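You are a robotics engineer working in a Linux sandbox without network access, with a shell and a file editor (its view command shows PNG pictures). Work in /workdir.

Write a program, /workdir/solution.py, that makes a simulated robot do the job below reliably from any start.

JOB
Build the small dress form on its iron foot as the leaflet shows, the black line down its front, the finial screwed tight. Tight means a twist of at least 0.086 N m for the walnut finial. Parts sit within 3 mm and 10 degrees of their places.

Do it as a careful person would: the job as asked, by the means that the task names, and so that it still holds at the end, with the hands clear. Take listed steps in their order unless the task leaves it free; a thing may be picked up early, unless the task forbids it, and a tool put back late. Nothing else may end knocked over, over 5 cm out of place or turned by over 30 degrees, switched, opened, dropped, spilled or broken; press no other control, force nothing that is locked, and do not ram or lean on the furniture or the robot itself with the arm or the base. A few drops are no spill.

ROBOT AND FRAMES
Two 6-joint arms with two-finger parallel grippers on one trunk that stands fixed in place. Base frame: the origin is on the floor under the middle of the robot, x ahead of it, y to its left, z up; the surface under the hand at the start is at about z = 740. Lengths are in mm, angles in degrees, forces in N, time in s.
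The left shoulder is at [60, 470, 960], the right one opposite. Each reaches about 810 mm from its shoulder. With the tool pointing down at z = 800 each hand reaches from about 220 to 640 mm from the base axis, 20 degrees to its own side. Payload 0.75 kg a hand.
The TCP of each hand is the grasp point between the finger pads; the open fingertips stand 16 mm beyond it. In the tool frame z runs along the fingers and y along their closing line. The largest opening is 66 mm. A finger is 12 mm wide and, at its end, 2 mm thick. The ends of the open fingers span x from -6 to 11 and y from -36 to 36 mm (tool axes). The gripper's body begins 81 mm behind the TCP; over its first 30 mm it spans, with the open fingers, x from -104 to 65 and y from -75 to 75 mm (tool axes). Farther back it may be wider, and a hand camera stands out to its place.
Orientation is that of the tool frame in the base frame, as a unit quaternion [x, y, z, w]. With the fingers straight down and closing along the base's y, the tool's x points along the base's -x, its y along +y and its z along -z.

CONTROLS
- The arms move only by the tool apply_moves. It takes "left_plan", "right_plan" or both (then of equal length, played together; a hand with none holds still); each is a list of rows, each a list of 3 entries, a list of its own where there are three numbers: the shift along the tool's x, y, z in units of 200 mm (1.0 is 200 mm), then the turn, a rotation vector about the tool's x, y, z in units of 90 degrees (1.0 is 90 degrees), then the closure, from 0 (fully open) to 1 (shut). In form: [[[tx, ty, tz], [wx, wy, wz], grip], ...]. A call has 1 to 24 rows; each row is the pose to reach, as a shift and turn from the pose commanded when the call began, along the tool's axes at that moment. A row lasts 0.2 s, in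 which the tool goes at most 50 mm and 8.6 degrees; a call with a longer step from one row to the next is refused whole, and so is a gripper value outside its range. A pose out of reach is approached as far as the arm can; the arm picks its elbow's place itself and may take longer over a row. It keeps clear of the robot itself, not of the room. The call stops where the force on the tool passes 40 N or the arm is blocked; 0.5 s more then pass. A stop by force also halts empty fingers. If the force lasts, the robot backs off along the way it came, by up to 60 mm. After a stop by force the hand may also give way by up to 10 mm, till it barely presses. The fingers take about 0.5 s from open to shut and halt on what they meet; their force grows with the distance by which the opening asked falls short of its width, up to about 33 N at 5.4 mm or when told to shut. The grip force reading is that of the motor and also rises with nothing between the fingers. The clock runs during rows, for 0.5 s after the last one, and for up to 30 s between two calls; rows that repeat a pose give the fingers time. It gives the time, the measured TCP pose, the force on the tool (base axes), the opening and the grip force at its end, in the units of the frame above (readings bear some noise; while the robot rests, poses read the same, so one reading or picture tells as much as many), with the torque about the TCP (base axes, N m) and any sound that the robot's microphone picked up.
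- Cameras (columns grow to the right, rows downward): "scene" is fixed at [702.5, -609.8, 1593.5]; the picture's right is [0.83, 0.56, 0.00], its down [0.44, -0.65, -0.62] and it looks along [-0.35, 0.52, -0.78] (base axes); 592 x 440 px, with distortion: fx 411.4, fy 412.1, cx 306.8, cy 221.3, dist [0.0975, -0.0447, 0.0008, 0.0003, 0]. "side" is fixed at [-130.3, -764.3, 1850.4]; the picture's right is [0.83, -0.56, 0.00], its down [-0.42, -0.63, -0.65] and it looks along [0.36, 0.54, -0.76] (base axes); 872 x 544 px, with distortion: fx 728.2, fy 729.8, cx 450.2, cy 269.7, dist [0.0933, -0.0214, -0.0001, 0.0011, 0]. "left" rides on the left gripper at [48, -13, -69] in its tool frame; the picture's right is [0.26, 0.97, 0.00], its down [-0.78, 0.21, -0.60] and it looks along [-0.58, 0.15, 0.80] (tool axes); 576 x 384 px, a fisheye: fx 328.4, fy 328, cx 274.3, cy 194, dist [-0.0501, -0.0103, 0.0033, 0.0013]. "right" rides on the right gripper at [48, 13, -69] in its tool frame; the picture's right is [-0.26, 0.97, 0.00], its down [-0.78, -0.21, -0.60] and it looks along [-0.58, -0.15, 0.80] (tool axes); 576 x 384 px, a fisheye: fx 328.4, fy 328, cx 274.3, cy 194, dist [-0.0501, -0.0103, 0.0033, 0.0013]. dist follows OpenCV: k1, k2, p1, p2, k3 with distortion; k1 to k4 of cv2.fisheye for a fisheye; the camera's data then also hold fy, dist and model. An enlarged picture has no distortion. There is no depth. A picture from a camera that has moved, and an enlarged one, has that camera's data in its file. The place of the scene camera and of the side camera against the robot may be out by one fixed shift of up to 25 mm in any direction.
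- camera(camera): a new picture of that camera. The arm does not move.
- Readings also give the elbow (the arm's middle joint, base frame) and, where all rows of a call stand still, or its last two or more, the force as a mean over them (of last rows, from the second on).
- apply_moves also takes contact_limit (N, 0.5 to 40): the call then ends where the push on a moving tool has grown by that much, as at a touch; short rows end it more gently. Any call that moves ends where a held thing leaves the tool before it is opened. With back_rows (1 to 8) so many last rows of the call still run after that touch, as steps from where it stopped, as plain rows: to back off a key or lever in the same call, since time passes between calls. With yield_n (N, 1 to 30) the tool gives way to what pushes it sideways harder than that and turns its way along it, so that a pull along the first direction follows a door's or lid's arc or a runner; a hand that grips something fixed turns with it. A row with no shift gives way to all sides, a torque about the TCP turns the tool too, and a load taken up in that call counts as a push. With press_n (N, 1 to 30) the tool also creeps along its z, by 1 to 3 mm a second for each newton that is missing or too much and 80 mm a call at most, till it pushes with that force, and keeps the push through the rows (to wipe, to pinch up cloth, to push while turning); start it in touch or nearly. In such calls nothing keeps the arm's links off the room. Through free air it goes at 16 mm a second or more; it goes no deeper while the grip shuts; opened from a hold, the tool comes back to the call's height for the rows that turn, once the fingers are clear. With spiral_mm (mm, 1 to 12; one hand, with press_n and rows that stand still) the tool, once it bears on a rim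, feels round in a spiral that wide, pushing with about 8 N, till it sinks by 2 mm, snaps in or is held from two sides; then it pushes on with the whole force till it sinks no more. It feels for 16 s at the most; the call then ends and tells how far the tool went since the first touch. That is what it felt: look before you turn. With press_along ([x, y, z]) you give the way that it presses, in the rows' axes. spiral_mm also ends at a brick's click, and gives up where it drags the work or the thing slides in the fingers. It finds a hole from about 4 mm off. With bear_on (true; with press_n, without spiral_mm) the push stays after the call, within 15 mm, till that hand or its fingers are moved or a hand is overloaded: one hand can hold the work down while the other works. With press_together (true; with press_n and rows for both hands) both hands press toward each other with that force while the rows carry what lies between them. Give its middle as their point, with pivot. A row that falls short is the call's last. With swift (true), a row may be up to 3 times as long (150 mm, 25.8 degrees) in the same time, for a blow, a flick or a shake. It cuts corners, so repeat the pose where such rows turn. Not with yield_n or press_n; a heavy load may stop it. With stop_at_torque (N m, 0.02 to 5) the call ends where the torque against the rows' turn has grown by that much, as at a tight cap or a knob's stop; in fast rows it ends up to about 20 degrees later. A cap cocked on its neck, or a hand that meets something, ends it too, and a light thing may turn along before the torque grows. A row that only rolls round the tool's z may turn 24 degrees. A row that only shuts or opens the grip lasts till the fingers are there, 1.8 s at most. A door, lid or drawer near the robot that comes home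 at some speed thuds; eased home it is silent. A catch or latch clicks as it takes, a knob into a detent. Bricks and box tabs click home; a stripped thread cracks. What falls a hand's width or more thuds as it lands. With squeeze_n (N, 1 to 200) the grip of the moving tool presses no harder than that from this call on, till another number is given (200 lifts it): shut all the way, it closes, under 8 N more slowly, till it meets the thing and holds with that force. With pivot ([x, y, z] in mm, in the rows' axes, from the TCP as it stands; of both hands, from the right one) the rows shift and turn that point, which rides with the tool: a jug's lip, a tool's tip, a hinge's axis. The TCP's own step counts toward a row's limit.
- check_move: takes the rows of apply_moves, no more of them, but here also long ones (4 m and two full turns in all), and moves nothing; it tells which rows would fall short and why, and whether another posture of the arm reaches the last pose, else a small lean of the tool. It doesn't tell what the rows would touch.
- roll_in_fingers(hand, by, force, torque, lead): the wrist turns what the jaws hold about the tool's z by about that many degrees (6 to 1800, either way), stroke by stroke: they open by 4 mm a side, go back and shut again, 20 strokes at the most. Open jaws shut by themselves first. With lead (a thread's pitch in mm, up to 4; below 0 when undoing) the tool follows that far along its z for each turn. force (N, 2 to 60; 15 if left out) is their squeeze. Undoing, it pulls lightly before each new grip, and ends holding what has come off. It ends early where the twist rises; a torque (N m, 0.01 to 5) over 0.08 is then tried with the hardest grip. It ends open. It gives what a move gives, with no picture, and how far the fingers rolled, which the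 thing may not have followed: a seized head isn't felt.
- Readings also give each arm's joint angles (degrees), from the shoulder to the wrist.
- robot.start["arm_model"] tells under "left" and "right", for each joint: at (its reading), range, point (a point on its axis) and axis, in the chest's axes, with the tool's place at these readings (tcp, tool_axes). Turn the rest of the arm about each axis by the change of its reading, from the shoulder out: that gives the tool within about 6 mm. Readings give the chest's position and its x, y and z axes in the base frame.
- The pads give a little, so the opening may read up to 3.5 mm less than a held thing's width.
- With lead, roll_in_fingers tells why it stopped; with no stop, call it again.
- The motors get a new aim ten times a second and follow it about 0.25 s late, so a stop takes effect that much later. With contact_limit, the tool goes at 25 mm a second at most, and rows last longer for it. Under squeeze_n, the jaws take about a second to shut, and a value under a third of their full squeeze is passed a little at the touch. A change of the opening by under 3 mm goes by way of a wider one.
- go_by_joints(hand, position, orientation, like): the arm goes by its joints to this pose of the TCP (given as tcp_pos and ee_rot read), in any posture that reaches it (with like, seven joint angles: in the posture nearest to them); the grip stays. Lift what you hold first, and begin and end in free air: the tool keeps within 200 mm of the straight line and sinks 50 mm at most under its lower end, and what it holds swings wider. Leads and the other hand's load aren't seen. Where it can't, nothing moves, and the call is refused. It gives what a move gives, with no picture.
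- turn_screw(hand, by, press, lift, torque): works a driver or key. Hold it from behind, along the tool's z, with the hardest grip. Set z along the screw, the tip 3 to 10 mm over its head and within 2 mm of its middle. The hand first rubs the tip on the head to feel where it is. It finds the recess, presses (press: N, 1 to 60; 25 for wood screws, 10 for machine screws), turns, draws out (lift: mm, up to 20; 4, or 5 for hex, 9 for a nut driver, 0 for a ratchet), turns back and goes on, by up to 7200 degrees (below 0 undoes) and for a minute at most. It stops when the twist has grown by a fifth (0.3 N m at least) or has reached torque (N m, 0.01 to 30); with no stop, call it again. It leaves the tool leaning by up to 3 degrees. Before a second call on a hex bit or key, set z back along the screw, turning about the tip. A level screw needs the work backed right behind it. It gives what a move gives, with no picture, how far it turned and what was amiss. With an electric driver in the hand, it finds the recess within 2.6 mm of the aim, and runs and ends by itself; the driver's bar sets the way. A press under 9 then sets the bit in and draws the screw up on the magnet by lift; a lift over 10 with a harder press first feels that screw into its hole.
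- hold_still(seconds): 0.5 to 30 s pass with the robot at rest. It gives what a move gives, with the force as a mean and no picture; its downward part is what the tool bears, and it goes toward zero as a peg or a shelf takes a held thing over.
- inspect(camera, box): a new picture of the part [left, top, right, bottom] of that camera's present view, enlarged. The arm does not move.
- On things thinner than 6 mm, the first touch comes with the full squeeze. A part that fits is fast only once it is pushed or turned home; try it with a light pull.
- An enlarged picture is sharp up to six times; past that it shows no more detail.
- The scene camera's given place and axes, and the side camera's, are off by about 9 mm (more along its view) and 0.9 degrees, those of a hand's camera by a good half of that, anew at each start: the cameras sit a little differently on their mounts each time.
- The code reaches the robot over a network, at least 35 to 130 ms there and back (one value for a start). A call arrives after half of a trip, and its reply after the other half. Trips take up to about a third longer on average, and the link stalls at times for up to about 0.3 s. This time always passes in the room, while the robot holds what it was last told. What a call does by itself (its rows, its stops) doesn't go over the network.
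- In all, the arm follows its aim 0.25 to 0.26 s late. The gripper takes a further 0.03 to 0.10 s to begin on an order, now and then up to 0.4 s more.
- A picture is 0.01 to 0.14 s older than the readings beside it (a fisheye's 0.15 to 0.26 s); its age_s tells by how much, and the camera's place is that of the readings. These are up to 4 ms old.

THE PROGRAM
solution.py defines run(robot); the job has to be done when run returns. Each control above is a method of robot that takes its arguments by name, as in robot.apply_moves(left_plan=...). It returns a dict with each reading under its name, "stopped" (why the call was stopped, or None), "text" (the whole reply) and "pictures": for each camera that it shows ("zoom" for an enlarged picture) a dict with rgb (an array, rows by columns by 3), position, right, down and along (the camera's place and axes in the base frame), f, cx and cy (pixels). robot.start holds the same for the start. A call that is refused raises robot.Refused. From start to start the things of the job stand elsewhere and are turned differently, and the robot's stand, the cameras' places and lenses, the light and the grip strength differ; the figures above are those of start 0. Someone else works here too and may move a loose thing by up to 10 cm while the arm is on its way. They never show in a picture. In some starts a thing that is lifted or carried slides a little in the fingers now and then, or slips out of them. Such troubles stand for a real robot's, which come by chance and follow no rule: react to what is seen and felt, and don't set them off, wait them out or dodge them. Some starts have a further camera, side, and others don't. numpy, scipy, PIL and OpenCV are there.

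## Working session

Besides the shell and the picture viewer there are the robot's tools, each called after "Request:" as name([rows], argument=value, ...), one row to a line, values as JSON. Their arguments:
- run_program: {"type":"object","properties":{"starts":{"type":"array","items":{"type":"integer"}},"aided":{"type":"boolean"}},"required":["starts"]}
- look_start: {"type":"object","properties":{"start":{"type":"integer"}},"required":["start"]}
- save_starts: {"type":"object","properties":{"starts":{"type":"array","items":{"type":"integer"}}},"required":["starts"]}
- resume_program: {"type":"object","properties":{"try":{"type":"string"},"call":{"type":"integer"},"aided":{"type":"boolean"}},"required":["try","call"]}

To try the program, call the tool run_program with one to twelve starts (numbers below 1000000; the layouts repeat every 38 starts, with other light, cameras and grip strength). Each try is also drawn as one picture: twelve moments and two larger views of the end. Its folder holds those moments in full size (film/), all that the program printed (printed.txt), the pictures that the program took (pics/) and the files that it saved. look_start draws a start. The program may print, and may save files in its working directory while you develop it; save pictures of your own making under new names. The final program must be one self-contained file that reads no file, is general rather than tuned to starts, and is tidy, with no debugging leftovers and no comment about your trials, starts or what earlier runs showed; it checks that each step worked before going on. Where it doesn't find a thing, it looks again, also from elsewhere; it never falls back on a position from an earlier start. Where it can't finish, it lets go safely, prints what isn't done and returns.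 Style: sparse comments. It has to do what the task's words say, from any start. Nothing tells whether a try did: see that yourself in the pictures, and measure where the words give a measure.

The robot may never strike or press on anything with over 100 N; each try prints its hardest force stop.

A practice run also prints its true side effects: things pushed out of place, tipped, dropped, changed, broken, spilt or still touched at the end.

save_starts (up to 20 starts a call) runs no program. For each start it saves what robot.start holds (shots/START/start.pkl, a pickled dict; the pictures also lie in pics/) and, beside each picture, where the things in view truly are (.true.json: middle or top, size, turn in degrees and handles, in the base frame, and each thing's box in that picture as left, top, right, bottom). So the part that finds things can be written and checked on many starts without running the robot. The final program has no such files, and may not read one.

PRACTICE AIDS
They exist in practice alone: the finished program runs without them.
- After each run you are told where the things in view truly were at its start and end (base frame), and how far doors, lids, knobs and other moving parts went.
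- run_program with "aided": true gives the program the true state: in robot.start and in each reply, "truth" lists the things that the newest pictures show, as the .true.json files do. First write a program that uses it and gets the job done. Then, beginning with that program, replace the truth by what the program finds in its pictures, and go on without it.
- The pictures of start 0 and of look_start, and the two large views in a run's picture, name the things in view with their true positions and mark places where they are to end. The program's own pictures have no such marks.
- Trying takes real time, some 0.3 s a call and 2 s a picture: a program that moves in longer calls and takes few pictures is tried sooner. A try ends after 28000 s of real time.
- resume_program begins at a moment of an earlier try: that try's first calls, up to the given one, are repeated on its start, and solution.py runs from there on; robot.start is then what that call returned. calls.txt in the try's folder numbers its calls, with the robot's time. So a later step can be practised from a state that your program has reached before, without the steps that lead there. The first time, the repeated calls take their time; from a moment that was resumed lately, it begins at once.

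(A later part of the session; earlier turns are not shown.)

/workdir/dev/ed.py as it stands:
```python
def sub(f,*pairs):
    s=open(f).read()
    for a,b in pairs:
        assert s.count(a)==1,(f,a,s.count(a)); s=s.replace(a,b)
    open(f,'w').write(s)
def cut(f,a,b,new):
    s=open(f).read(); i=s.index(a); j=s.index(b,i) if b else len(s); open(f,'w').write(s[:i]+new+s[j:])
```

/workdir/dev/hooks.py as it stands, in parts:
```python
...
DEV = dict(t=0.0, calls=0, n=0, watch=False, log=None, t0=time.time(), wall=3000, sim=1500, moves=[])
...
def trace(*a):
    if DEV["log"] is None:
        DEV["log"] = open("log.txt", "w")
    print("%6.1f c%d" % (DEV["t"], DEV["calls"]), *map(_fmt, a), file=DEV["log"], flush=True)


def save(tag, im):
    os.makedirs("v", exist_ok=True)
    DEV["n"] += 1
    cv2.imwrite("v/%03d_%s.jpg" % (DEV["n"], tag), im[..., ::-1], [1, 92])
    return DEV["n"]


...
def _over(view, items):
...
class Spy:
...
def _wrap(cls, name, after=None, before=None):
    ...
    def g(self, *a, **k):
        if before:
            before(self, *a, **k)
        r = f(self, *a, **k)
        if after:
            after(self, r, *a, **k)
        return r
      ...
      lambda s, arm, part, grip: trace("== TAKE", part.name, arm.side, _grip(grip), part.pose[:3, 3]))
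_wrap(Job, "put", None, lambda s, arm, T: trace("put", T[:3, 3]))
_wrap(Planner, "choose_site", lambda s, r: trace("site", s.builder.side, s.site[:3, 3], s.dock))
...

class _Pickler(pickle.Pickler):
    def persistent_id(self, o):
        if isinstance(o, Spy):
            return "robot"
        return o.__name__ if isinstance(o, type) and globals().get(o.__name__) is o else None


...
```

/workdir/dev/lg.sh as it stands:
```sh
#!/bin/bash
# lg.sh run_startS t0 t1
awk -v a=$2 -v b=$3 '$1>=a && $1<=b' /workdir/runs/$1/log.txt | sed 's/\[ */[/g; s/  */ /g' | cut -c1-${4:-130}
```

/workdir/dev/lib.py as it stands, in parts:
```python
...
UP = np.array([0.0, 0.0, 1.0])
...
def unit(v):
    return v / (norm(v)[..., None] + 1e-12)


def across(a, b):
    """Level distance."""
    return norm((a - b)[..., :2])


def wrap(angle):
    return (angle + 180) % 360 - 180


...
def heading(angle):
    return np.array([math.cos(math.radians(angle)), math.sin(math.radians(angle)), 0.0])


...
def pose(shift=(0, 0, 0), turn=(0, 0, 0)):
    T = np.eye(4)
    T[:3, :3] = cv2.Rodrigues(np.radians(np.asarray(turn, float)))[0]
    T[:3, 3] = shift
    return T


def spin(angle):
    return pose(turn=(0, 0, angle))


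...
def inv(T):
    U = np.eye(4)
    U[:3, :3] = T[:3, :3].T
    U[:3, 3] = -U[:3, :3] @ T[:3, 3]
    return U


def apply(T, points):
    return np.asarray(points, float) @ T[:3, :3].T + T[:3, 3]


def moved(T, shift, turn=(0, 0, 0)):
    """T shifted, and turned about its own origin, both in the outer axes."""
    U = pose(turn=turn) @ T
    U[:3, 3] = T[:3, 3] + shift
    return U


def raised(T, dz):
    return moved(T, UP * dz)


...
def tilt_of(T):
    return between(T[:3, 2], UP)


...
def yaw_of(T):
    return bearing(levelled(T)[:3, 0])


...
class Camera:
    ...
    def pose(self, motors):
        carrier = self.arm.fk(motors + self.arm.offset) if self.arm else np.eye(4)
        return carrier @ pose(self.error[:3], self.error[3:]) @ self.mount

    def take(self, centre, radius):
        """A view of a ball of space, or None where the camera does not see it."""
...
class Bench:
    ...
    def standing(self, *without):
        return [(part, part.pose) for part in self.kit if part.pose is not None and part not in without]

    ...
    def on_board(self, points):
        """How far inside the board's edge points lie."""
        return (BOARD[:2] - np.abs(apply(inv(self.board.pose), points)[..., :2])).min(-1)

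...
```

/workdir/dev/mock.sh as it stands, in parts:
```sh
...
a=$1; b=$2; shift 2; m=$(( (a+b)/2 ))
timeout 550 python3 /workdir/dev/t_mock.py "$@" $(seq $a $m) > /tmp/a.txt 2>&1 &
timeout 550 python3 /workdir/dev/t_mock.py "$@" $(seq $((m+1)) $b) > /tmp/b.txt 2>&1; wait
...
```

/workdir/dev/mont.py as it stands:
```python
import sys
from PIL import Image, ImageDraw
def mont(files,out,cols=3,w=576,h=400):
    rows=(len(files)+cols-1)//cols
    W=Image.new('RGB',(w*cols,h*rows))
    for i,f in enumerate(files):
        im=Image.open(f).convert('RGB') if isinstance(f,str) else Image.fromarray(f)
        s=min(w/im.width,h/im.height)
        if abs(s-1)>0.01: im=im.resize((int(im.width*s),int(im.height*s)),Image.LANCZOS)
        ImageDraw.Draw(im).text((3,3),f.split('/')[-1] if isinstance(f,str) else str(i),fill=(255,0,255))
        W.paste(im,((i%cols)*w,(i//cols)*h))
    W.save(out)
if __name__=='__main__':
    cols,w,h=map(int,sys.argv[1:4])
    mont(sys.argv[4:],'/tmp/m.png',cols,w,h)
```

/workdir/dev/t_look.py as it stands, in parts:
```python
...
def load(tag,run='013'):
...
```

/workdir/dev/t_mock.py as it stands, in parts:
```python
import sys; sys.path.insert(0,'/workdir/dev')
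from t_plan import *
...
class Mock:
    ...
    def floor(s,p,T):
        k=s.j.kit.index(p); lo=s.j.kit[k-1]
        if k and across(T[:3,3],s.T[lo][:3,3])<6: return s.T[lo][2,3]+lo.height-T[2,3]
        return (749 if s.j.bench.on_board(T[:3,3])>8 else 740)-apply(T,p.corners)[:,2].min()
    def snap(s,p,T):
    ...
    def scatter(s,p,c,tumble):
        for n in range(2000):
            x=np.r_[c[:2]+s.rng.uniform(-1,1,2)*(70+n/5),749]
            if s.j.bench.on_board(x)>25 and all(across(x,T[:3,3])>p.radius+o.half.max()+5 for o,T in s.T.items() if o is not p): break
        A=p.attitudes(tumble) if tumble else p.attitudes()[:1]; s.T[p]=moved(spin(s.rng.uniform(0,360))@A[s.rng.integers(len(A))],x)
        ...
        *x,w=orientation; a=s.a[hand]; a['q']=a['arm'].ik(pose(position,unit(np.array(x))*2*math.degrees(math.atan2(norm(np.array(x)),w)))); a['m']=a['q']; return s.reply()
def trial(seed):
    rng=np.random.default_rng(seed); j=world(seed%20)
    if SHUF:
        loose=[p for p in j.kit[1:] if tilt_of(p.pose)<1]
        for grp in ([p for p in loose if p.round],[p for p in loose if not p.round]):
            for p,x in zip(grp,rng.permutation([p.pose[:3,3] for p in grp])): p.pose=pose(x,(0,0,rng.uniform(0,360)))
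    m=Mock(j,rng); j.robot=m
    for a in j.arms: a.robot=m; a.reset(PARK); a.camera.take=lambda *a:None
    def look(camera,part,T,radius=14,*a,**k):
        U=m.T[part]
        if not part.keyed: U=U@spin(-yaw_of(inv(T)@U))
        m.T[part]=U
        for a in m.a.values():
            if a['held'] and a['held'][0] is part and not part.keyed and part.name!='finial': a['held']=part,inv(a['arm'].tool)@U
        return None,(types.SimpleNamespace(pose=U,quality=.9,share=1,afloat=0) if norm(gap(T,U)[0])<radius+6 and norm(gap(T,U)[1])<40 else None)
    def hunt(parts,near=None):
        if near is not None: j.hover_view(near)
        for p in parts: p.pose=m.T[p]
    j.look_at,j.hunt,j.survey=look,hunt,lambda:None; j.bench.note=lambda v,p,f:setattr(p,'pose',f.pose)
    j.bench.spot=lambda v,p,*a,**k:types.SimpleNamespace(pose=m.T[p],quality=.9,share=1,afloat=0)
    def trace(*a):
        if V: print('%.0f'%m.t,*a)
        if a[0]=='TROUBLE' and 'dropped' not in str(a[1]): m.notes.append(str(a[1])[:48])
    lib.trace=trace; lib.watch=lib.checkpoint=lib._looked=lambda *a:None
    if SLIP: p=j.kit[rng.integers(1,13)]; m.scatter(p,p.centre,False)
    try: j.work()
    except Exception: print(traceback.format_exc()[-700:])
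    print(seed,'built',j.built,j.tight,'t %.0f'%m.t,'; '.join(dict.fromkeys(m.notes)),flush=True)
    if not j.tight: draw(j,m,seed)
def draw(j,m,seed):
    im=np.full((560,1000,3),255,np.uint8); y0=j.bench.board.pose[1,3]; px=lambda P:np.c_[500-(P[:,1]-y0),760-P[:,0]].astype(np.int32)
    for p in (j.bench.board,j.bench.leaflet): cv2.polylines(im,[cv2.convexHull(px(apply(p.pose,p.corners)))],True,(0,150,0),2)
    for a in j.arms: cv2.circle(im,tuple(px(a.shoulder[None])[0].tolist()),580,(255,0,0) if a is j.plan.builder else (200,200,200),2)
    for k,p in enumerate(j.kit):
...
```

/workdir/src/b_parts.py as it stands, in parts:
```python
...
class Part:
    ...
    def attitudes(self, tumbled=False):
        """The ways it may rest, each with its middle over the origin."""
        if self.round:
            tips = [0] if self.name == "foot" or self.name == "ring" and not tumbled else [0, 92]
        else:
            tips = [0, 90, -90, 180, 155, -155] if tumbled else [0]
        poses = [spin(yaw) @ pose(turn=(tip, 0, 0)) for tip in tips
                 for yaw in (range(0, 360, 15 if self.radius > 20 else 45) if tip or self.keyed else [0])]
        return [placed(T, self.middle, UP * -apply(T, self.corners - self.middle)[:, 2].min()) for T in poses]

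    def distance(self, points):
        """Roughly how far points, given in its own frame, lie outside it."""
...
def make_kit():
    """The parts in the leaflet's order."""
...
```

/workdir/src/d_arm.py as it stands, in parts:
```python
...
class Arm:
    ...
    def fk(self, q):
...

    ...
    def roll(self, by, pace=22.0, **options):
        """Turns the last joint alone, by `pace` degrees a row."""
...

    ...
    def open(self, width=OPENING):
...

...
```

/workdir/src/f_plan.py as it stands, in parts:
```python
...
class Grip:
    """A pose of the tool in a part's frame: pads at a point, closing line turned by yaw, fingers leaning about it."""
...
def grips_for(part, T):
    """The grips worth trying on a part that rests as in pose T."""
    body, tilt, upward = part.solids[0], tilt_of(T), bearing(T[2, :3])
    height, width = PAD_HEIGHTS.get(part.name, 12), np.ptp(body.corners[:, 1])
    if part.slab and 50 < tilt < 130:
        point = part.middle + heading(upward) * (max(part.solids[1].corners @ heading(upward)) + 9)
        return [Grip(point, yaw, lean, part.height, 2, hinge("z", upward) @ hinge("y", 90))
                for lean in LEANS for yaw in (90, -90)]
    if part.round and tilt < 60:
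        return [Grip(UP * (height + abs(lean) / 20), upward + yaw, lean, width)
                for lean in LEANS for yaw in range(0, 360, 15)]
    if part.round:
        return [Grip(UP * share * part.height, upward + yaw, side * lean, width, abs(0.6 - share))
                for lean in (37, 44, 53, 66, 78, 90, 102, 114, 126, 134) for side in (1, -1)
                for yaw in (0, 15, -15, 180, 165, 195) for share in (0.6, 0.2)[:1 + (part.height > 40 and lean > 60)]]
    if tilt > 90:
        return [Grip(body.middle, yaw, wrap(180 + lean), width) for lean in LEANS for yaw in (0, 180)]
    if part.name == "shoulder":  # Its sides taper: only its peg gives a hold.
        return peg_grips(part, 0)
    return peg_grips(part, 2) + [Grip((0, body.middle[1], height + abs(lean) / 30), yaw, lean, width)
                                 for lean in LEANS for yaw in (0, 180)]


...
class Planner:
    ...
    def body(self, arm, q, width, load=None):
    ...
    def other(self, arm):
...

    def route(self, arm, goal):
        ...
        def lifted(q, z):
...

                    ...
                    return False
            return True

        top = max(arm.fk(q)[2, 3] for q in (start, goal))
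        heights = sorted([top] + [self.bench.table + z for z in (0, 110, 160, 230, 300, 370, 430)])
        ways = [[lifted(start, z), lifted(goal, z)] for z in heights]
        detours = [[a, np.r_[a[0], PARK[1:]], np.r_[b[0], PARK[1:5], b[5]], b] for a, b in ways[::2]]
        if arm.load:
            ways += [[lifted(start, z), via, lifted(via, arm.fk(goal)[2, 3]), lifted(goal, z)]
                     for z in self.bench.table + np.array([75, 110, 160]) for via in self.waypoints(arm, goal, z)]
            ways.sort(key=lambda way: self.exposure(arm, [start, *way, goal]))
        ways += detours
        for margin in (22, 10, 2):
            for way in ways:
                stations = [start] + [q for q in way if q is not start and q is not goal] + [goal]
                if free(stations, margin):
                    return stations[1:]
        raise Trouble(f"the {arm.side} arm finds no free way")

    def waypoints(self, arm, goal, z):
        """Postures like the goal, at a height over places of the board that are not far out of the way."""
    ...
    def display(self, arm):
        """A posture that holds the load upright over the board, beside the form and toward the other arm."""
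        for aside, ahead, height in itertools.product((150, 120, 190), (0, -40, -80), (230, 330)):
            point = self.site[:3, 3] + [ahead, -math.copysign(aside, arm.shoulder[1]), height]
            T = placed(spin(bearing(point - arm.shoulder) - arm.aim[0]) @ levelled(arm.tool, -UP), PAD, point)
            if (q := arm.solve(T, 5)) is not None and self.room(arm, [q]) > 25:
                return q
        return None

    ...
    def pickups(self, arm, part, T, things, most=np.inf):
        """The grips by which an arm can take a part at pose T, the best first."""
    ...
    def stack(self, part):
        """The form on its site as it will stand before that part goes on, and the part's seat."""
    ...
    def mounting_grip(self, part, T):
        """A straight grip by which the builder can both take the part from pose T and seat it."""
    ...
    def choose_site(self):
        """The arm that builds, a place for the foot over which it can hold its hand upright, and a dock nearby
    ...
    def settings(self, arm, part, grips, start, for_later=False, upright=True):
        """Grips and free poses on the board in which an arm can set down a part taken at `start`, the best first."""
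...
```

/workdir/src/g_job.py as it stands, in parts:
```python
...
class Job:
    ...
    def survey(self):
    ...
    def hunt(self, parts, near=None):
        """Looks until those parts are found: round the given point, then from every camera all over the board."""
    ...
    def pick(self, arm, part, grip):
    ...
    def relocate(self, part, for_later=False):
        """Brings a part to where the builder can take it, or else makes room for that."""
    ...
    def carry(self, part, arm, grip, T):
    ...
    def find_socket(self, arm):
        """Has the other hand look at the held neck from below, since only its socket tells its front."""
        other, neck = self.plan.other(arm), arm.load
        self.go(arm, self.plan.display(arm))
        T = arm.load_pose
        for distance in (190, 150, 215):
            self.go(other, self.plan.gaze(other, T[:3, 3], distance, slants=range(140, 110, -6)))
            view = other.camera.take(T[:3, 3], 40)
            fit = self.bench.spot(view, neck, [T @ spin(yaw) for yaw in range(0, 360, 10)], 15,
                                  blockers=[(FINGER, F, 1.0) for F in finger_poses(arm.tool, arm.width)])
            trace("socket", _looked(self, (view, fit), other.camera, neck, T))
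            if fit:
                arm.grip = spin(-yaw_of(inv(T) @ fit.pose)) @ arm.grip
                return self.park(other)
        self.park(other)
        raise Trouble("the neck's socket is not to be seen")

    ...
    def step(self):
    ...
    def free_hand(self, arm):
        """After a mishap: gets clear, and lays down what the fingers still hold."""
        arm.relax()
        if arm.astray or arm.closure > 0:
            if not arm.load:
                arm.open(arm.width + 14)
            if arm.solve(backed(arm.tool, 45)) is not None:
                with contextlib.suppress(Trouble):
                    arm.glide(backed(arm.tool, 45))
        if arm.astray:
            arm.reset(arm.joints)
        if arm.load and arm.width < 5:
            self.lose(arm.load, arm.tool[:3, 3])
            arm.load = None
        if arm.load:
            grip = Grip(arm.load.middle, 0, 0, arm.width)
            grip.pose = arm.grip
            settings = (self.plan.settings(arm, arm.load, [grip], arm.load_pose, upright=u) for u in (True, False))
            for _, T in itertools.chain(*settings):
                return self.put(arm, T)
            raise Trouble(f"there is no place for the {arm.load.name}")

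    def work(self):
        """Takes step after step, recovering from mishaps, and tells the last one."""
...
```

```bash
cd /workdir; cat > /tmp/e.py <<'E'
import sys; sys.path.insert(0,'/workdir/dev')
from ed import *
P,J,B,A='/workdir/src/f_plan.py','/workdir/src/g_job.py','/workdir/src/b_parts.py','/workdir/src/d_arm.py'
sub(P,('''        for aside, ahead, height in itertools.product((150, 120, 190), (0, -40, -80), (230, 330)):
            point = self.site[:3, 3] + [ahead, -math.copysign(aside, arm.shoulder[1]), height]
''','''        apart = self.other(arm).shoulder[1] - self.site[1, 3]
        for more, ahead, height in itertools.product((0, -30, 40), (0, -40, -80), (220, 320)):
            point = self.site[:3, 3] + [ahead, math.copysign(max(abs(apart) - 680, 150) + more, apart), height]
'''))
sub(J,('view = other.camera.take(T[:3, 3], 40)','view = other.camera.take(T[:3, 3], 48)'),('for yaw in range(0, 360, 10)], 15,','for yaw in range(0, 360, 10)], 22,'))
cut(B,'        if self.round:\n            tips','        poses = [spin(yaw)','''        if self.slab and tumbled and self.name != "foot":
            tips = np.arange(0, 360, 2.0)
            lows = np.array([apply(pose(turn=(tip, 0, 0)), self.corners - self.middle)[:, 2].min() for tip in tips])
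            tips = tips[np.all([lows > np.roll(lows, k) for k in (-3, -2, -1, 1, 2, 3)], 0)]
        else:
            tips = [0] if self.slab else [0, 92]
''')
E
python3 /tmp/e.py; python3 dev/build.py dev/hooks.py; cat > /tmp/g.py <<'E'
import sys; sys.path.insert(0,'/workdir/dev')
from common import *
for p in make_kit(): print(p.name,p.slab,sorted({round(tilt_of(T))*(1 if T[2,1]>=0 else -1) for T in p.attitudes(True)}))
E
python3 /tmp/g.py
cat > dev/t_cover.py <<'E'
import sys; sys.path.insert(0,'/workdir/dev')
from t_mock import *
import t_mock,time
def case(seed,tumble):
    rng=np.random.default_rng(seed); j,m=setup(seed,rng); pl,b=j.plan,j.bench; pl.choose_site(); k=int(rng.integers(1,13)); p=j.kit[k]
    for o,T in pl.stack(p)[0]: o.pose=m.T[o]=T
    j.built=k; j.measured=j.centred=True
    for o in j.kit[k+1:]:
        if across(o.centre,pl.site[:3,3])<125:
            while across(m.T[o][:3,3],pl.site[:3,3])<140: m.scatter(o,m.T[o][:3,3],False)
            o.pose=m.T[o]
    while 1:
        x=apply(b.board.pose,rng.uniform(-1,1,3)*[160,400,0]) if rng.random()<.6 else pl.site[:3,3]+heading(rng.uniform(0,360))*rng.uniform(60,130)
        A=p.attitudes(True) if tumble else p.attitudes()[:1]; T=moved(spin(rng.uniform(0,360))@A[rng.integers(len(A))],x)
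        if all(o.distance(apply(inv(U)@T,p.corners)).min()>0 and across(U[:3,3],x)>o.half.min() for o,U in m.T.items() if o is not p): break
    p.pose=m.T[p]=T=raised(T,m.floor(p,T)); step=j.step
    def st():
        step(); j.tight=j.built>k
    j.step=st; j.screw=lambda a:None; lib.MOST_SETBACKS=6; lib.MOST_STEPS=14; t=time.time()
    try: j.work()
    except Exception: m.notes.append(traceback.format_exc()[-300:])
    ok=j.built>k
    if not ok: draw(j,m,seed); print(seed,p.name,'tilt %d'%tilt_of(T),'site %d'%across(x,pl.site[:3,3]),'reach',[int(across(x,a.shoulder)) for a in (pl.builder,pl.other(pl.builder))],'; '.join(dict.fromkeys(m.notes))[:300],flush=True)
    return ok
if __name__=='__main__':
    a,b,t=map(int,sys.argv[1:4]); print('ok',sum(case(s,t) for s in range(a,b)),'of',b-a)
E
python3 - <<'E'
import sys; sys.path.insert(0,'/workdir/dev')
from ed import *
sub('/workdir/dev/t_mock.py',("def trial(seed):\n    rng=np.random.default_rng(seed); j=world","def setup(seed,rng):\n    j=world"),("    if SLIP: p=j.kit","    return j,m\ndef trial(seed):\n    rng=np.random.default_rng(seed); j,m=setup(seed,rng)\n    if SLIP: p=j.kit"))
E
time (timeout 500 python3 dev/t_cover.py 0 150 0 > /tmp/a.txt 2>&1 & timeout 500 python3 dev/t_cover.py 150 300 0 > /tmp/b.txt 2>&1; wait); cat /tmp/a.txt /tmp/b.txt | cut -c1-170 | head -50
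```

```text
foot True [0]
column False [0, 92]
plate True [-86, 0, 86, 156, 180]
hem True [-160, -84, 0, 88, 158, 180]
hip True [-158, -98, 0, 92, 156, 180]
belly True [-152, -104, 0, 98, 152, 180]
waist True [-150, -92, 0, 88, 154, 180]
rib True [-154, -86, 0, 74, 160, 180]
bust True [-154, -88, 0, 84, 158, 180]
shoulder True [-140, 0, 118, 138, 180]
neck False [0, 92]
ring True [-90, 0, 90, 180]
finial False [0, 92]
3 neck tilt 0 site 126 reach [583, 800] no arm can bring the neck within reach; the left arm finds no free way
73 neck tilt 0 site 525 reach [816, 380] no arm can bring the neck within reach
86 finial tilt 0 site 88 reach [543, 780] no arm can bring the finial within reach; the right arm finds no free way
ok 147 of 150
165 bust tilt 0 site 95 reach [475, 863] the fingers missed the bust
215 ring tilt 0 site 227 reach [594, 929] no arm can bring the ring within reach
225 ring tilt 0 site 191 reach [612, 894] no arm can bring the ring within reach
ok 147 of 150
real	2m35.427s
user	4m54.298s
sys	0m0.453s
```

```bash
cd /workdir; python3 dev/mont.py 3 500 280 /tmp/mock_{3,73,86,165,215,225}.png; time (timeout 500 python3 dev/t_cover.py 300 360 1 > /tmp/a.txt 2>&1 & timeout 500 python3 dev/t_cover.py 360 420 1 > /tmp/b.txt 2>&1; wait); cat /tmp/a.txt /tmp/b.txt | cut -c1-170 | head -50
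```

```text
302 neck tilt 91 site 98 reach [534, 780] no arm can bring the neck within reach
310 plate tilt 155 site 327 reach [539, 743] no arm can bring the plate within reach
316 column tilt 91 site 295 reach [732, 712] no arm can bring the column within reach
335 plate tilt 155 site 271 reach [722, 722] no arm can bring the plate within reach
344 hem tilt 159 site 390 reach [804, 657] no arm can bring the hem within reach
347 shoulder tilt 117 site 90 reach [403, 724] no arm can bring the shoulder within reach
352 hip tilt 155 site 575 reach [887, 424] no arm can bring the hip within reach
358 shoulder tilt 137 site 123 reach [421, 893] no arm can bring the shoulder within reach
ok 52 of 60
367 shoulder tilt 117 site 300 reach [733, 671] no arm can bring the shoulder within reach
380 rib tilt 74 site 313 reach [720, 596] no arm can bring the rib within reach
387 belly tilt 151 site 309 reach [581, 1091] no arm can bring the belly within reach
393 shoulder tilt 117 site 202 reach [505, 1016] no arm can bring the shoulder within reach
396 bust tilt 157 site 119 reach [530, 912] no arm can bring the bust within reach
397 ring tilt 179 site 81 reach [400, 725] no arm can bring the ring within reach
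400 neck tilt 91 site 86 reach [517, 832] no arm can bring the neck within reach; the right arm finds no free way
401 waist tilt 149 site 367 reach [634, 406] no arm can bring the waist within reach
410 belly tilt 151 site 91 reach [454, 971] no arm can bring the belly within reach
415 belly tilt 151 site 98 reach [545, 697] no arm can bring the belly within reach
416 bust tilt 157 site 124 reach [338, 792] no arm can bring the bust within reach
ok 49 of 60
real	1m27.032s
user	2m49.200s
sys	0m0.292s
```

View /tmp/m.png

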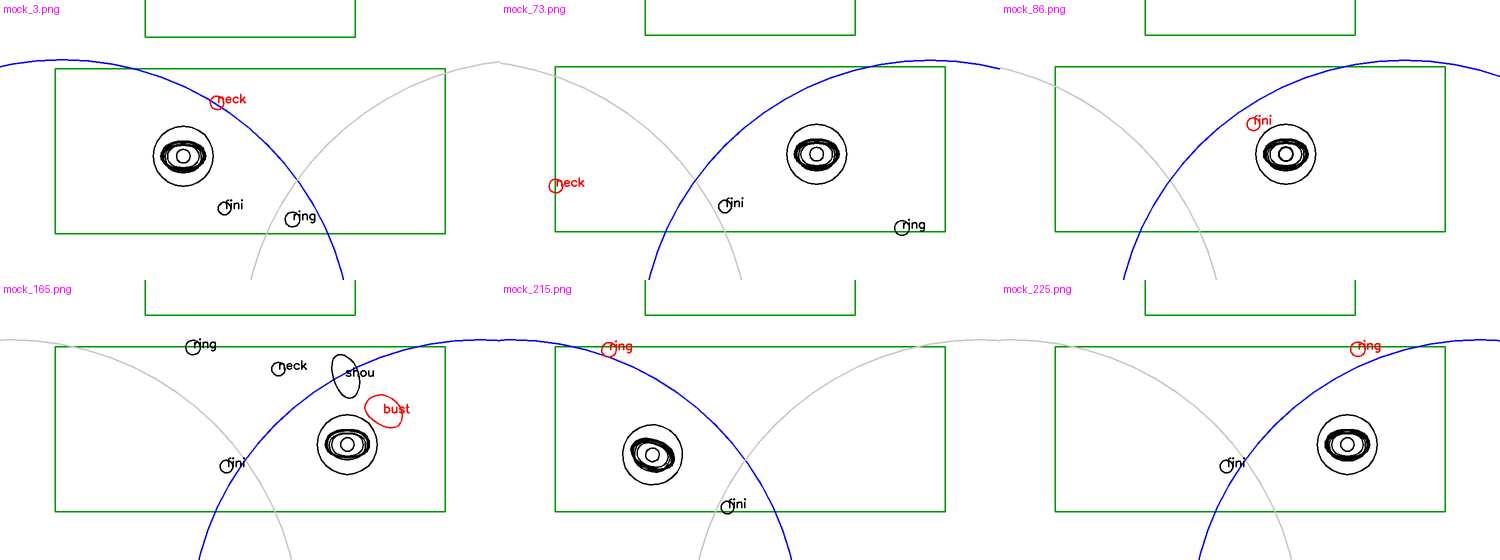

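```bash
cd /workdir; cat > /tmp/e.py <<'E'
import sys; sys.path.insert(0,'/workdir/dev')
from ed import *
P,J,B,A='/workdir/src/f_plan.py','/workdir/src/g_job.py','/workdir/src/b_parts.py','/workdir/src/d_arm.py'
sub(B,('if self.slab and tumbled and self.name != "foot":','if tumbled and not self.round:'),('tips = [0] if self.slab else [0, 92]','tips = [0, 92] if not self.slab or tumbled and self.name == "ring" else [0]'))
sub(P,('Grip(body.middle, yaw, wrap(180 + lean), width)','Grip((0, body.middle[1], 0.3 * part.height), yaw, wrap(180 + lean), width)\n               '),
('''        if arm.load:
            ways += [[lifted(start, z), via, lifted(via, arm.fk(goal)[2, 3]), lifted(goal, z)]
                     for z in self.bench.table + np.array([75, 110, 160]) for via in self.waypoints(arm, goal, z)]
''','''        ways += [[lifted(start, z), via, lifted(via, arm.fk(goal)[2, 3]), lifted(goal, z)]
                 for z in self.bench.table + np.array([75, 110, 160]) for via in self.waypoints(arm, goal, z)]
        detours += [[lifted(start, z), lifted(via, z), via] for z in heights[-3::2]
                    for via in self.waypoints(arm, goal, arm.fk(goal)[2, 3])]
        if arm.load:
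'''))
sub('/workdir/dev/t_mock.py',('on_board(T[:3,3])>8','on_board(T[:3,3])>-16'),('[0]<1.5','[0]<3'))
E
python3 /tmp/e.py; cat > dev/x5.py <<'E'


def _until(job, part):
    unsettled = False
    for _ in range(7):
        try:
            for arm in job.arms * unsettled:
                job.free_hand(arm)
            unsettled = False
            if part.pose is None:
                job.hunt([part], part.last_seen)
                if part.pose is None:
                    return None
            part.last_seen = None
            if grip := job.plan.mounting_grip(part, part.pose):
                return grip
            job.relocate(part)
        except Trouble as e:
            trace("TROUBLE", e)
            unsettled = True


def _main(robot):
    job = Job(robot)
    job.survey()
    plan = job.plan
    plan.choose_site()
    arm, neck = plan.builder, job.kit[10]
    DEV["keep"] = True
    job.pick(arm, neck, _until(job, neck))
    before = arm.grip
    try:
        job.find_socket(arm)
    except Trouble as e:
        trace("TROUBLE", e)
    job.free_hand(arm)
    trace("NECK YAW", yaw_of(neck.pose))
    rng = np.random.default_rng(int(abs(robot.start["left_tcp_pos"][0] * 10)))
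    for part in [job.kit[k] for k in rng.permutation([2, 3, 4, 5, 6, 7, 8, 9, 11, 11])[:2]]:
        if not _until(job, part):
            continue
        things = job.bench.standing(part)
        found = None
        for grip in [g for g in plan.pickups(arm, part, part.pose, things) if g.width < 40 and abs(g.lean) >= 37 and (part.round or abs(g.pose[0, 1]) > 0.7)][::-1]:
            axis = unit(np.cross(UP, grip.pose[:3, 2]))
            start = moved(part.pose, 0, part.pose[:3, :3] @ axis * rng.choice([92, 92, 105]))
            found = next(plan.settings(arm, part, [grip], start, upright=False), None)
            if found:
                break
        if not found:
            trace("cannot tumble", part.name)
            continue
        try:
            job.carry(part, arm, *found)
        except Trouble as e:
            trace("TROUBLE", e)
            job.free_hand(arm)
        trace("TUMBLED", part.name)
        trace("RECOVERED", part.name, bool(_until(job, part)))


DEV["main"] = _main
E
python3 - <<'E'
import sys; sys.path.insert(0,'/workdir/dev')
from ed import *
sub('/workdir/dev/hooks.py',('class _Pickler','''def _scanned(bench, hits, view, parts, beyond=60, tumbled=False):
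    if beyond > 60 and DEV.setdefault("scans", 0) < 30:
        DEV["scans"] += 1
        n = save("scan", _over(view, [(p, f.pose, (0, 255, 255)) for p, f in hits]))
        pickle.dump(dict(rgb=view.rgb, f=view.f, centre=view.centre, pose=view.pose, names=[p.name for p in parts],
                         fingers=[b[1] for b in view.blockers], poses=[p.pose for p in bench.kit], board=bench.board.pose,
                         leaflet=bench.leaflet.pose, table=bench.table), open("v/%03d.pkl" % n, "wb"))
        trace("scan", n, view.camera.name, *["%s q%.2f t%d %s;" % (p.name, f.quality, tilt_of(f.pose), f.pose[:3, 3].round()) for p, f in hits])


_wrap(Bench, "scan", _scanned)


class _Pickler'''),('trace("put", T[:3, 3])','trace("put", T[:3, 3], tilt_of(T))'))
E
python3 dev/build.py dev/hooks.py dev/x5.py; for s in 3 86; do timeout 200 python3 dev/t_cover.py $s $((s+1)) 0 & done; wait; time python3 dev/t_mock.py 10
```

```text
ok 1 of 1
ok 1 of 1
10 built 13 True t 662 
real	0m10.893s
user	0m10.910s
sys	0m0.096s
```

Request:
run_program(starts=[41,43,45,50,54,56])

```text
start 41: the program ran to its end; ended at 284 s after 172 calls; force stops 0; side effects: none; picture: runs/019_start41/film.png
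truly, at the start (base frame, mm): black iron foot middle [518.0, 93.0, 763.0], turned -90.0 degrees; walnut column middle [423.0, 439.0, 781.0], turned -179.0 degrees; walnut hem plate middle [536.0, 227.0, 760.0], turned 87.0 degrees; linen hem section middle [434.0, -47.0, 765.0], turned -24.0 degrees; linen hip section middle [579.0, 410.0, 765.0], turned -17.0 degrees; linen belly section middle [333.0, -205.0, 765.0], turned -138.0 degrees; linen waist section middle [348.0, 347.0, 765.0], turned 91.0 degrees; linen rib section middle [573.0, -241.0, 765.0], turned -44.0 degrees; linen bust section middle [407.0, 141.0, 765.0], turned -87.0 degrees; linen shoulder section middle [430.0, -313.0, 762.0], turned 166.0 degrees; linen neck middle [551.0, -96.0, 769.0], turned -78.0 degrees; silver neck ring middle [321.0, 9.0, 754.0], turned -176.0 degrees; walnut finial middle [343.0, 145.0, 761.0], turned -90.0 degrees; dress form work board middle [458.0, 94.0, 744.0], turned -90.0 degrees
truly, at the end (base frame, mm): black iron foot middle [518.0, 93.0, 763.0], turned -90.0 degrees; walnut column middle [423.0, 439.0, 781.0], turned -179.0 degrees; walnut hem plate middle [536.0, 227.0, 760.0], turned 87.0 degrees; linen hem section middle [434.0, -47.0, 765.0], turned -24.0 degrees; linen hip section middle [579.0, 410.0, 765.0], turned -17.0 degrees; linen belly section middle [333.0, -205.0, 765.0], turned -138.0 degrees; linen waist section middle [348.0, 347.0, 765.0], turned 91.0 degrees; linen rib section middle [472.0, 383.0, 765.0], turned -72.0 degrees; linen bust section middle [328.0, 433.0, 765.0], turned -42.0 degrees; linen shoulder section middle [430.0, -313.0, 762.0], turned 166.0 degrees; linen neck middle [395.0, 35.0, 769.0], turned -71.0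 degrees; silver neck ring middle [321.0, 9.0, 754.0], turned -176.0 degrees; walnut finial middle [343.0, 145.0, 761.0], turned -90.0 degrees

start 43: the program ran to its end; ended at 212 s after 132 calls; force stops 0; side effects: none; picture: runs/019_start43/film.png
truly, at the start (base frame, mm): black iron foot middle [522.0, -10.0, 763.0], turned -90.0 degrees; walnut column middle [570.0, 82.0, 781.0], turned 129.0 degrees; walnut hem plate middle [324.0, 59.0, 760.0], turned 87.0 degrees; linen hem section middle [450.0, -244.0, 765.0], turned -146.0 degrees; linen hip section middle [466.0, 253.0, 765.0], turned -96.0 degrees; linen belly section middle [547.0, -365.0, 765.0], turned 142.0 degrees; linen waist section middle [407.0, 105.0, 765.0], turned 60.0 degrees; linen rib section middle [316.0, -157.0, 765.0], turned 123.0 degrees; linen bust section middle [489.0, 395.0, 763.0], turned 121.0 degrees; linen shoulder section middle [568.0, -203.0, 765.0], turned 18.0 degrees; linen neck middle [453.0, -121.0, 769.0], turned -132.0 degrees; silver neck ring middle [625.0, 104.0, 754.0], turned 61.0 degrees; walnut finial middle [387.0, 37.0, 761.0], turned -167.0 degrees; dress form work board middle [462.0, -10.0, 744.0], turned -90.0 degrees
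truly, at the end (base frame, mm): black iron foot middle [522.0, -10.0, 763.0], turned -90.0 degrees; walnut column middle [570.0, 82.0, 781.0], turned 129.0 degrees; walnut hem plate middle [324.0, 59.0, 760.0], turned 87.0 degrees; linen hem section middle [366.0, -365.0, 765.0], turned -103.0 degrees; linen hip section middle [466.0, 253.0, 765.0], turned -96.0 degrees; linen belly section middle [547.0, -365.0, 765.0], turned 142.0 degrees; linen waist section middle [407.0, 105.0, 765.0], turned 60.0 degrees; linen rib section middle [462.0, -374.0, 765.0], turned 18.0 degrees; linen bust section middle [489.0, 395.0, 763.0], turned 121.0 degrees; linen shoulder section middle [568.0, -203.0, 765.0], turned 18.0 degrees; linen neck middle [382.0, -31.0, 769.0], turned -110.0 degrees; silver neck ring middle [625.0, 104.0, 754.0], turned 61.0 degrees; walnut finial middle [387.0, 37.0, 761.0], turned -167.0 degrees; checked neckerchief middle [842.0, -519.0, 761.0], its own corners [[814.0, -556.0, 741.0], [741.0, -470.0, 744.0], [815.0, -456.0, 765.0], [970.0, -607.0, 741.0]], 26% lying open

start 45: the program ran to its end; ended at 255 s after 144 calls; force stops 0; side effects: none; picture: runs/019_start45/film.png
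truly, at the start (base frame, mm): black iron foot middle [501.0, 62.0, 763.0], turned -9.0 degrees; walnut column middle [453.0, 440.0, 781.0], turned 10.0 degrees; walnut hem plate middle [589.0, 179.0, 760.0], turned 0.0 degrees; linen hem section middle [335.0, -284.0, 765.0], turned 8.0 degrees; linen hip section middle [478.0, 354.0, 765.0], turned -177.0 degrees; linen belly section middle [529.0, -122.0, 765.0], turned 159.0 degrees; linen waist section middle [341.0, 333.0, 765.0], turned 151.0 degrees; linen rib section middle [462.0, -318.0, 763.0], turned -20.0 degrees; linen bust section middle [600.0, 305.0, 765.0], turned 21.0 degrees; linen shoulder section middle [355.0, -82.0, 765.0], turned 170.0 degrees; linen neck middle [474.0, -195.0, 769.0], turned 146.0 degrees; silver neck ring middle [324.0, -195.0, 754.0], turned 66.0 degrees; walnut finial middle [350.0, 143.0, 761.0], turned -94.0 degrees; dress form work board middle [461.0, 84.0, 744.0], turned -94.0 degrees
truly, at the end (base frame, mm): black iron foot middle [501.0, 62.0, 763.0], turned -9.0 degrees; walnut column middle [453.0, 440.0, 781.0], turned 10.0 degrees; walnut hem plate middle [589.0, 179.0, 760.0], turned 0.0 degrees; linen hem section middle [335.0, -284.0, 765.0], turned 8.0 degrees; linen hip section middle [478.0, 354.0, 765.0], turned -177.0 degrees; linen belly section middle [529.0, -122.0, 765.0], turned 159.0 degrees; linen waist section middle [341.0, 333.0, 765.0], turned 151.0 degrees; linen rib section middle [462.0, -318.0, 763.0], turned -20.0 degrees; linen bust section middle [600.0, 305.0, 765.0], turned 21.0 degrees; linen shoulder section middle [355.0, -82.0, 765.0], turned 170.0 degrees; linen neck middle [394.0, 7.0, 769.0], turned 120.0 degrees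; silver neck ring middle [569.0, 425.0, 754.0], turned -166.0 degrees; walnut finial middle [350.0, 143.0, 761.0], turned -94.0 degrees; teal t-shirt middle [828.0, 604.0, 776.0], its own corners (two of the hem, then the upper outer ends) [[819.0, 622.0, 765.0], [813.0, 601.0, 745.0], [888.0, 585.0, 745.0], [723.0, 580.0, 752.0]], the middle of its top edge [824.0, 542.0, 745.0], 19% lying open; sample basket middle [820.0, 600.0, 770.0], turned -90.0 degrees; dress form leaflet middle [800.0, 79.0, 873.0], turned -91.0 degrees

start 50: the program ran to its end; ended at 242 s after 145 calls; force stops 0; side effects: none; picture: runs/019_start50/film.png
truly, at the start (base frame, mm): black iron foot middle [555.0, -66.0, 763.0], turned 47.0 degrees; walnut column middle [488.0, 311.0, 781.0], turned 36.0 degrees; walnut hem plate middle [532.0, 229.0, 760.0], turned -176.0 degrees; linen hem section middle [339.0, -88.0, 765.0], turned 176.0 degrees; linen hip section middle [455.0, 89.0, 765.0], turned -111.0 degrees; linen belly section middle [523.0, -428.0, 765.0], turned 168.0 degrees; linen waist section middle [323.0, 286.0, 765.0], turned 145.0 degrees; linen rib section middle [598.0, -209.0, 765.0], turned 169.0 degrees; linen bust section middle [356.0, 181.0, 765.0], turned 170.0 degrees; linen shoulder section middle [454.0, -277.0, 765.0], turned -139.0 degrees; linen neck middle [426.0, -113.0, 769.0], turned 18.0 degrees; silver neck ring middle [370.0, -286.0, 754.0], turned 56.0 degrees; walnut finial middle [434.0, -28.0, 761.0], turned 152.0 degrees; dress form work board middle [456.0, -58.0, 744.0], turned -90.0 degrees
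truly, at the end (base frame, mm): black iron foot middle [555.0, -66.0, 763.0], turned 47.0 degrees; walnut column middle [488.0, 311.0, 781.0], turned 36.0 degrees; walnut hem plate middle [354.0, 25.0, 760.0], turned -26.0 degrees; linen hem section middle [339.0, -88.0, 765.0], turned 176.0 degrees; linen hip section middle [455.0, 89.0, 765.0], turned -111.0 degrees; linen belly section middle [523.0, -428.0, 765.0], turned 168.0 degrees; linen waist section middle [323.0, 286.0, 765.0], turned 145.0 degrees; linen rib section middle [598.0, -209.0, 765.0], turned 169.0 degrees; linen bust section middle [356.0, 181.0, 765.0], turned 170.0 degrees; linen shoulder section middle [403.0, -414.0, 765.0], turned 130.0 degrees; linen neck middle [415.0, -76.0, 769.0], turned 9.0 degrees; silver neck ring middle [370.0, -286.0, 754.0], turned 56.0 degrees; walnut finial middle [434.0, -28.0, 761.0], turned 152.0 degrees

start 54: the program ran to its end; ended at 262 s after 160 calls; force stops 1, the hardest at 42 N; side effects: none; picture: runs/019_start54/film.png
truly, at the start (base frame, mm): black iron foot middle [545.0, 12.0, 763.0], turned -89.0 degrees; walnut column middle [605.0, 223.0, 781.0], turned 84.0 degrees; walnut hem plate middle [538.0, 311.0, 760.0], turned -64.0 degrees; linen hem section middle [356.0, -390.0, 765.0], turned -26.0 degrees; linen hip section middle [479.0, 179.0, 765.0], turned 9.0 degrees; linen belly section middle [581.0, -264.0, 765.0], turned 27.0 degrees; linen waist section middle [361.0, 349.0, 765.0], turned 72.0 degrees; linen rib section middle [524.0, -379.0, 765.0], turned 152.0 degrees; linen bust section middle [341.0, -66.0, 765.0], turned 10.0 degrees; linen shoulder section middle [543.0, -135.0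, 765.0], turned -116.0 degrees; linen neck middle [308.0, -214.0, 769.0], turned 103.0 degrees; silver neck ring middle [567.0, 114.0, 754.0], turned 154.0 degrees; walnut finial middle [346.0, 48.0, 761.0], turned -89.0 degrees; dress form work board middle [461.0, -1.0, 744.0], turned -89.0 degrees
truly, at the end (base frame, mm): black iron foot middle [545.0, 12.0, 763.0], turned -89.0 degrees; walnut column middle [605.0, 223.0, 781.0], turned 84.0 degrees; walnut hem plate middle [538.0, 311.0, 760.0], turned -64.0 degrees; linen hem section middle [356.0, -390.0, 765.0], turned -26.0 degrees; linen hip section middle [342.0, -168.0, 765.0], turned -163.0 degrees; linen belly section middle [610.0, -304.0, 765.0], turned -14.0 degrees; linen waist section middle [361.0, 349.0, 765.0], turned 72.0 degrees; linen rib section middle [524.0, -379.0, 765.0], turned 152.0 degrees; linen bust section middle [341.0, -66.0, 765.0], turned 10.0 degrees; linen shoulder section middle [543.0, -135.0, 765.0], turned -116.0 degrees; linen neck middle [422.0, -40.0, 769.0], turned 107.0 degrees; silver neck ring middle [567.0, 114.0, 754.0], turned 154.0 degrees; walnut finial middle [346.0, 48.0, 761.0], turned -89.0 degrees; dress form leaflet middle [800.0, -83.0, 873.0], turned -75.0 degrees; dress form work board middle [462.0, -1.0, 744.0], turned -89.0 degrees; checked neckerchief middle [842.0, -518.0, 761.0], its own corners [[814.0, -556.0, 741.0], [741.0, -469.0, 744.0], [815.0, -456.0, 765.0], [970.0, -607.0, 741.0]], 26% lying open

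start 56: the program ran to its end; ended at 297 s after 168 calls; force stops 0; side effects: none; picture: runs/019_start56/film.png
truly, at the start (base frame, mm): black iron foot middle [536.0, 5.0, 763.0], turned 123.0 degrees; walnut column middle [428.0, 215.0, 781.0], turned -53.0 degrees; walnut hem plate middle [338.0, 221.0, 760.0], turned -57.0 degrees; linen hem section middle [433.0, -293.0, 765.0], turned -124.0 degrees; linen hip section middle [310.0, 88.0, 765.0], turned -59.0 degrees; linen belly section middle [600.0, -158.0, 765.0], turned 132.0 degrees; linen waist section middle [431.0, 310.0, 765.0], turned 142.0 degrees; linen rib section middle [350.0, -164.0, 765.0], turned 15.0 degrees; linen bust section middle [533.0, 330.0, 765.0], turned -49.0 degrees; linen shoulder section middle [486.0, -180.0, 765.0], turned -18.0 degrees; linen neck middle [528.0, -302.0, 769.0], turned -135.0 degrees; silver neck ring middle [379.0, 0.0, 754.0], turned -107.0 degrees; walnut finial middle [410.0, 55.0, 761.0], turned -14.0 degrees; dress form work board middle [448.0, 15.0, 744.0], turned -88.0 degrees
truly, at the end (base frame, mm): black iron foot middle [536.0, 5.0, 763.0], turned 123.0 degrees; walnut column middle [428.0, 215.0, 781.0], turned -53.0 degrees; walnut hem plate middle [338.0, 221.0, 760.0], turned -57.0 degrees; linen hem section middle [433.0, -293.0, 765.0], turned -124.0 degrees; linen hip section middle [310.0, 88.0, 765.0], turned -59.0 degrees; linen belly section middle [309.0, -31.0, 765.0], turned 144.0 degrees; linen waist section middle [431.0, 310.0, 765.0], turned 142.0 degrees; linen rib section middle [330.0, 355.0, 765.0], turned -168.0 degrees; linen bust section middle [533.0, 330.0, 765.0], turned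 -49.0 degrees; linen shoulder section middle [486.0, -180.0, 765.0], turned -18.0 degrees; linen neck middle [364.0, 55.0, 769.0], turned -102.0 degrees; silver neck ring middle [379.0, 0.0, 754.0], turned -107.0 degrees; walnut finial middle [410.0, 55.0, 761.0], turned -14.0 degrees; dress form work board middle [448.0, 15.0, 744.0], turned -88.0 degrees
```

```bash
cd /workdir; for s in 41 43 45 50 54 56; do echo "== $s"; grep -B1 " socket" runs/019_start$s/log.txt | grep look | sed 's/  */ /g'; awk '/NECK YAW/{f=1} f' runs/019_start$s/log.txt | grep -v "afloat\|closed\| look \|examine\|scan\|TAKE\|END\|TUMBLED" | sed 's/  */ /g; s/^ *[0-9.]* //; s/array//' | cut -c1-110; done
```

```text
== 41
 103.7 c52 look 4 right neck q0.98 s0.83 [-1.5 0.4 2. ] [ 1.2 -0.8 -75.7]
c61 NECK YAW -70.6
c68 put [356.7 74.7 748.8] 0.0
c82 put [478.7 369.3 781.3] 105.0
c94 hunted [('rib', (([460.4, 361. , 769. ]), 85))]
c100 put [481.1 380.6 762. ] 40.0
c110 hunted [('rib', (([477.2, 375.5, 748.6]), 0))]
c116 put [481.1 380.6 748.8] 0.0
c123 RECOVERED rib True
c130 put [356.7 74.7 748.8] 0.0
c143 put [357. 410.8 783.1] 105.0
c155 hunted [('bust', (([340.3, 403.2, 771. ]), 86))]
c162 put [338.5 442.8 763.3] 40.0
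c172 hunted [('bust', (([334.4, 434.4, 748.6]), 0))]
c172 RECOVERED bust True
== 43
 91.6 c49 look 4 left neck q0.84 s0.73 [-0.2 -0.4 2.3] [ 0.2 -0.1 -134.5]
c58 NECK YAW -111.3
c64 put [ 416.7 -380.8 749.8] 0.0
c77 put [ 408.6 -372.4 789.6] 105.0
c87 hunted [('hem', (([ 359.7, -367.2, 750.2]), 0))]
c87 RECOVERED hem True
c93 put [ 457.5 -381.4 749.8] 0.0
c106 put [ 449.4 -372.6 783.3] 92.0
c117 hunted [('rib', (([ 452.8, -359.4, 772.2]), 73))]
c123 put [ 457.5 -381.4 764.7] 40.0
c132 hunted [('rib', (([ 457. , -374.2, 750.3]), 0))]
c132 RECOVERED rib True
== 45
 105.7 c52 look 4 right neck q0.66 s0.79 [-0.2 1.4 2.7] [-0.8 -0.2 1. ]
c60 NECK YAW -23.8
c67 put [394.5 47.1 750.1] 0.0
c81 put [399.2 45.2 764.9] 92.0
c93 hunted [('ring', (([398.2, 45.1, 764.4]), 90))]
c100 put [394.5 47.1 757.8] 32.0
c110 hunted [('ring', (([393.3, 48.1, 749.4]), 0))]
c110 RECOVERED ring True
c117 put [563. 398.9 764.9] 92.0
c129 hunted [('ring', (([555.7, 408. , 764.5]), 90))]
c135 put [565.1 424.2 759.4] 40.0
c144 hunted [('ring', (([566.2, 426.3, 749.5]), 0))]
c144 RECOVERED ring True
== 50
 77.5 c37 look 2 left neck q0.84 s0.71 [1.4 4.4 2.8] [ 0.1 -1. 16.4]
c47 NECK YAW 8.4
c56 put [356.3 21. 751. ] 0.0
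c70 put [353.2 26.7 782.3] 92.0
c81 hunted [('plate', (([371.7, 47.1, 750.3]), 0))]
c87 put [356.3 21. 751. ] 0.0
c94 RECOVERED plate True
c101 put [ 391.8 -429.2 751. ] 0.0
c117 put [ 390.4 -417.3 787.5] 92.0
c128 hunted [('shoulder', (([ 420.6, -413.4, 774.2]), 116))]
c136 put [ 391.8 -429.2 766.2] 40.0
c145 hunted [('shoulder', (([ 399.5, -420.4, 750.1]), 0))]
c145 RECOVERED shoulder True
== 54
 88.7 c42 look 8 left neck q0.82 s0.77 [0.2 2.8 0.1] [ 0.1 0.5 101.7]
c51 NECK YAW 107.1
c59 put [ 322.8 -169.6 749.1] 0.0
c74 put [ 366.9 -160.3 781.3] 92.0
c86 hunted [('hip', (([ 353. , -163.4, 775.9]), 94))]
c93 put [ 343.2 -169.4 765.9] 40.0
c102 hunted [('hip', (([ 346.1, -180.5, 748.6]), 0))]
c108 put [ 343.2 -169.4 749.1] 0.0
c109 STOPPED apply_moves stopped in row 1 (right hand): the held thing left the tool; the commanded pose is no
c109 TROUBLE the right arm stopped: stopped in row 1 (right hand): the held thing left the tool; the commanded
c113 hunted [('hip', (([ 344.6, -182.1, 748.9]), 0))]
c119 put [ 343.2 -169.4 749.1] 0.0
c126 RECOVERED hip True
c133 put [ 609.8 -310.7 749.1] 0.0
c146 put [ 618.4 -319. 780.6] 92.0
c151 STOPPED apply_moves stopped in row 4 (right hand): the force on the tool passed its limit at 42 N (the re
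c151 TROUBLE the right arm stopped: stopped in row 4 (right hand): the force on the tool passed its limit at 4
c153 put [ 609.8 -310.7 749.1] 0.0
c160 RECOVERED belly True
== 56
 99.0 c51 look 4 right neck q0.96 s0.79 [3.1 0.6 2.1] [ 1.6 -0.8 -135.4]
c59 NECK YAW -102.5
c67 put [327.1 -35.3 750.2] 0.0
c81 put [320.8 -45.4 783.7] 92.0
c94 hunted [('rib', (([327.2, -56.4, 771.5]), 74))]
c103 put [335.4 353.6 765.5] 40.0
c112 hunted [('rib', (([334.6, 346.7, 750.1]), 0))]
c112 RECOVERED rib True
c121 put [327.1 -35.3 750.2] 0.0
c136 put [320.8 -45.4 777.3] 92.0
c149 hunted [('belly', (([322.1, -46.1, 775.8]), 103))]
c157 put [306.7 -35.9 767.6] 40.0
c168 hunted [('belly', (([309.8, -34.3, 749.6]), 0))]
c168 RECOVERED belly True
```

```bash
cd /workdir; cat > /tmp/g.py <<'E'
import pickle,cv2,numpy as np
ims=[]
for s,n in ((41,4),(43,4),(45,4),(50,2),(54,8),(56,4)):
    d=pickle.load(open(f'/workdir/runs/019_start{s}/v/{n:03d}.pkl','rb')); im=d['rgb']; h,w=im.shape[:2]; print(im.shape)
    ims.append(cv2.resize(im[h//5:-h//5,w//5:-w//5],(340,340)))
cv2.imwrite('/tmp/m.png',np.vstack([np.hstack(ims[:3]),np.hstack(ims[3:])])[...,::-1])
E
python3 /tmp/g.py; dev/lg.sh 019_start54 230 250 | head
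```

```text
(576, 576, 3)
(576, 576, 3)
(576, 576, 3)
(576, 576, 3)
(576, 576, 3)
(576, 576, 3)
 230.1 c140 == TAKE belly right grip(z33 y63 l53 o54) [609.8 -310.7 749.1]
 234.4 c142 look 26 right belly q0.94 s1.00 [-0.1 2.3 -2.3] [0.3 0.4 0.4]
 234.4 c142 afloat belly -3.2
 238.2 c145 closed w 13.0 [-0. -0.6 -0. ] [-0.1 -0.2 0.1]
 239.1 c146 put [618.4 -319. 780.6] 92.0
 244.1 c148 look 27 right belly NONE
 244.1 c149 look 28 right belly q0.91 s0.82 [-1.9 -1.8 6.8] [-44.5 42.7 -2. ]
 248.7 c151 STOPPED apply_moves stopped in row 4 (right hand): the force on the tool passed its limit at 42 N (the readings are fr
 248.7 c151 TROUBLE the right arm stopped: stopped in row 4 (right hand): the force on the tool passed its limit at 42 N (the read
```

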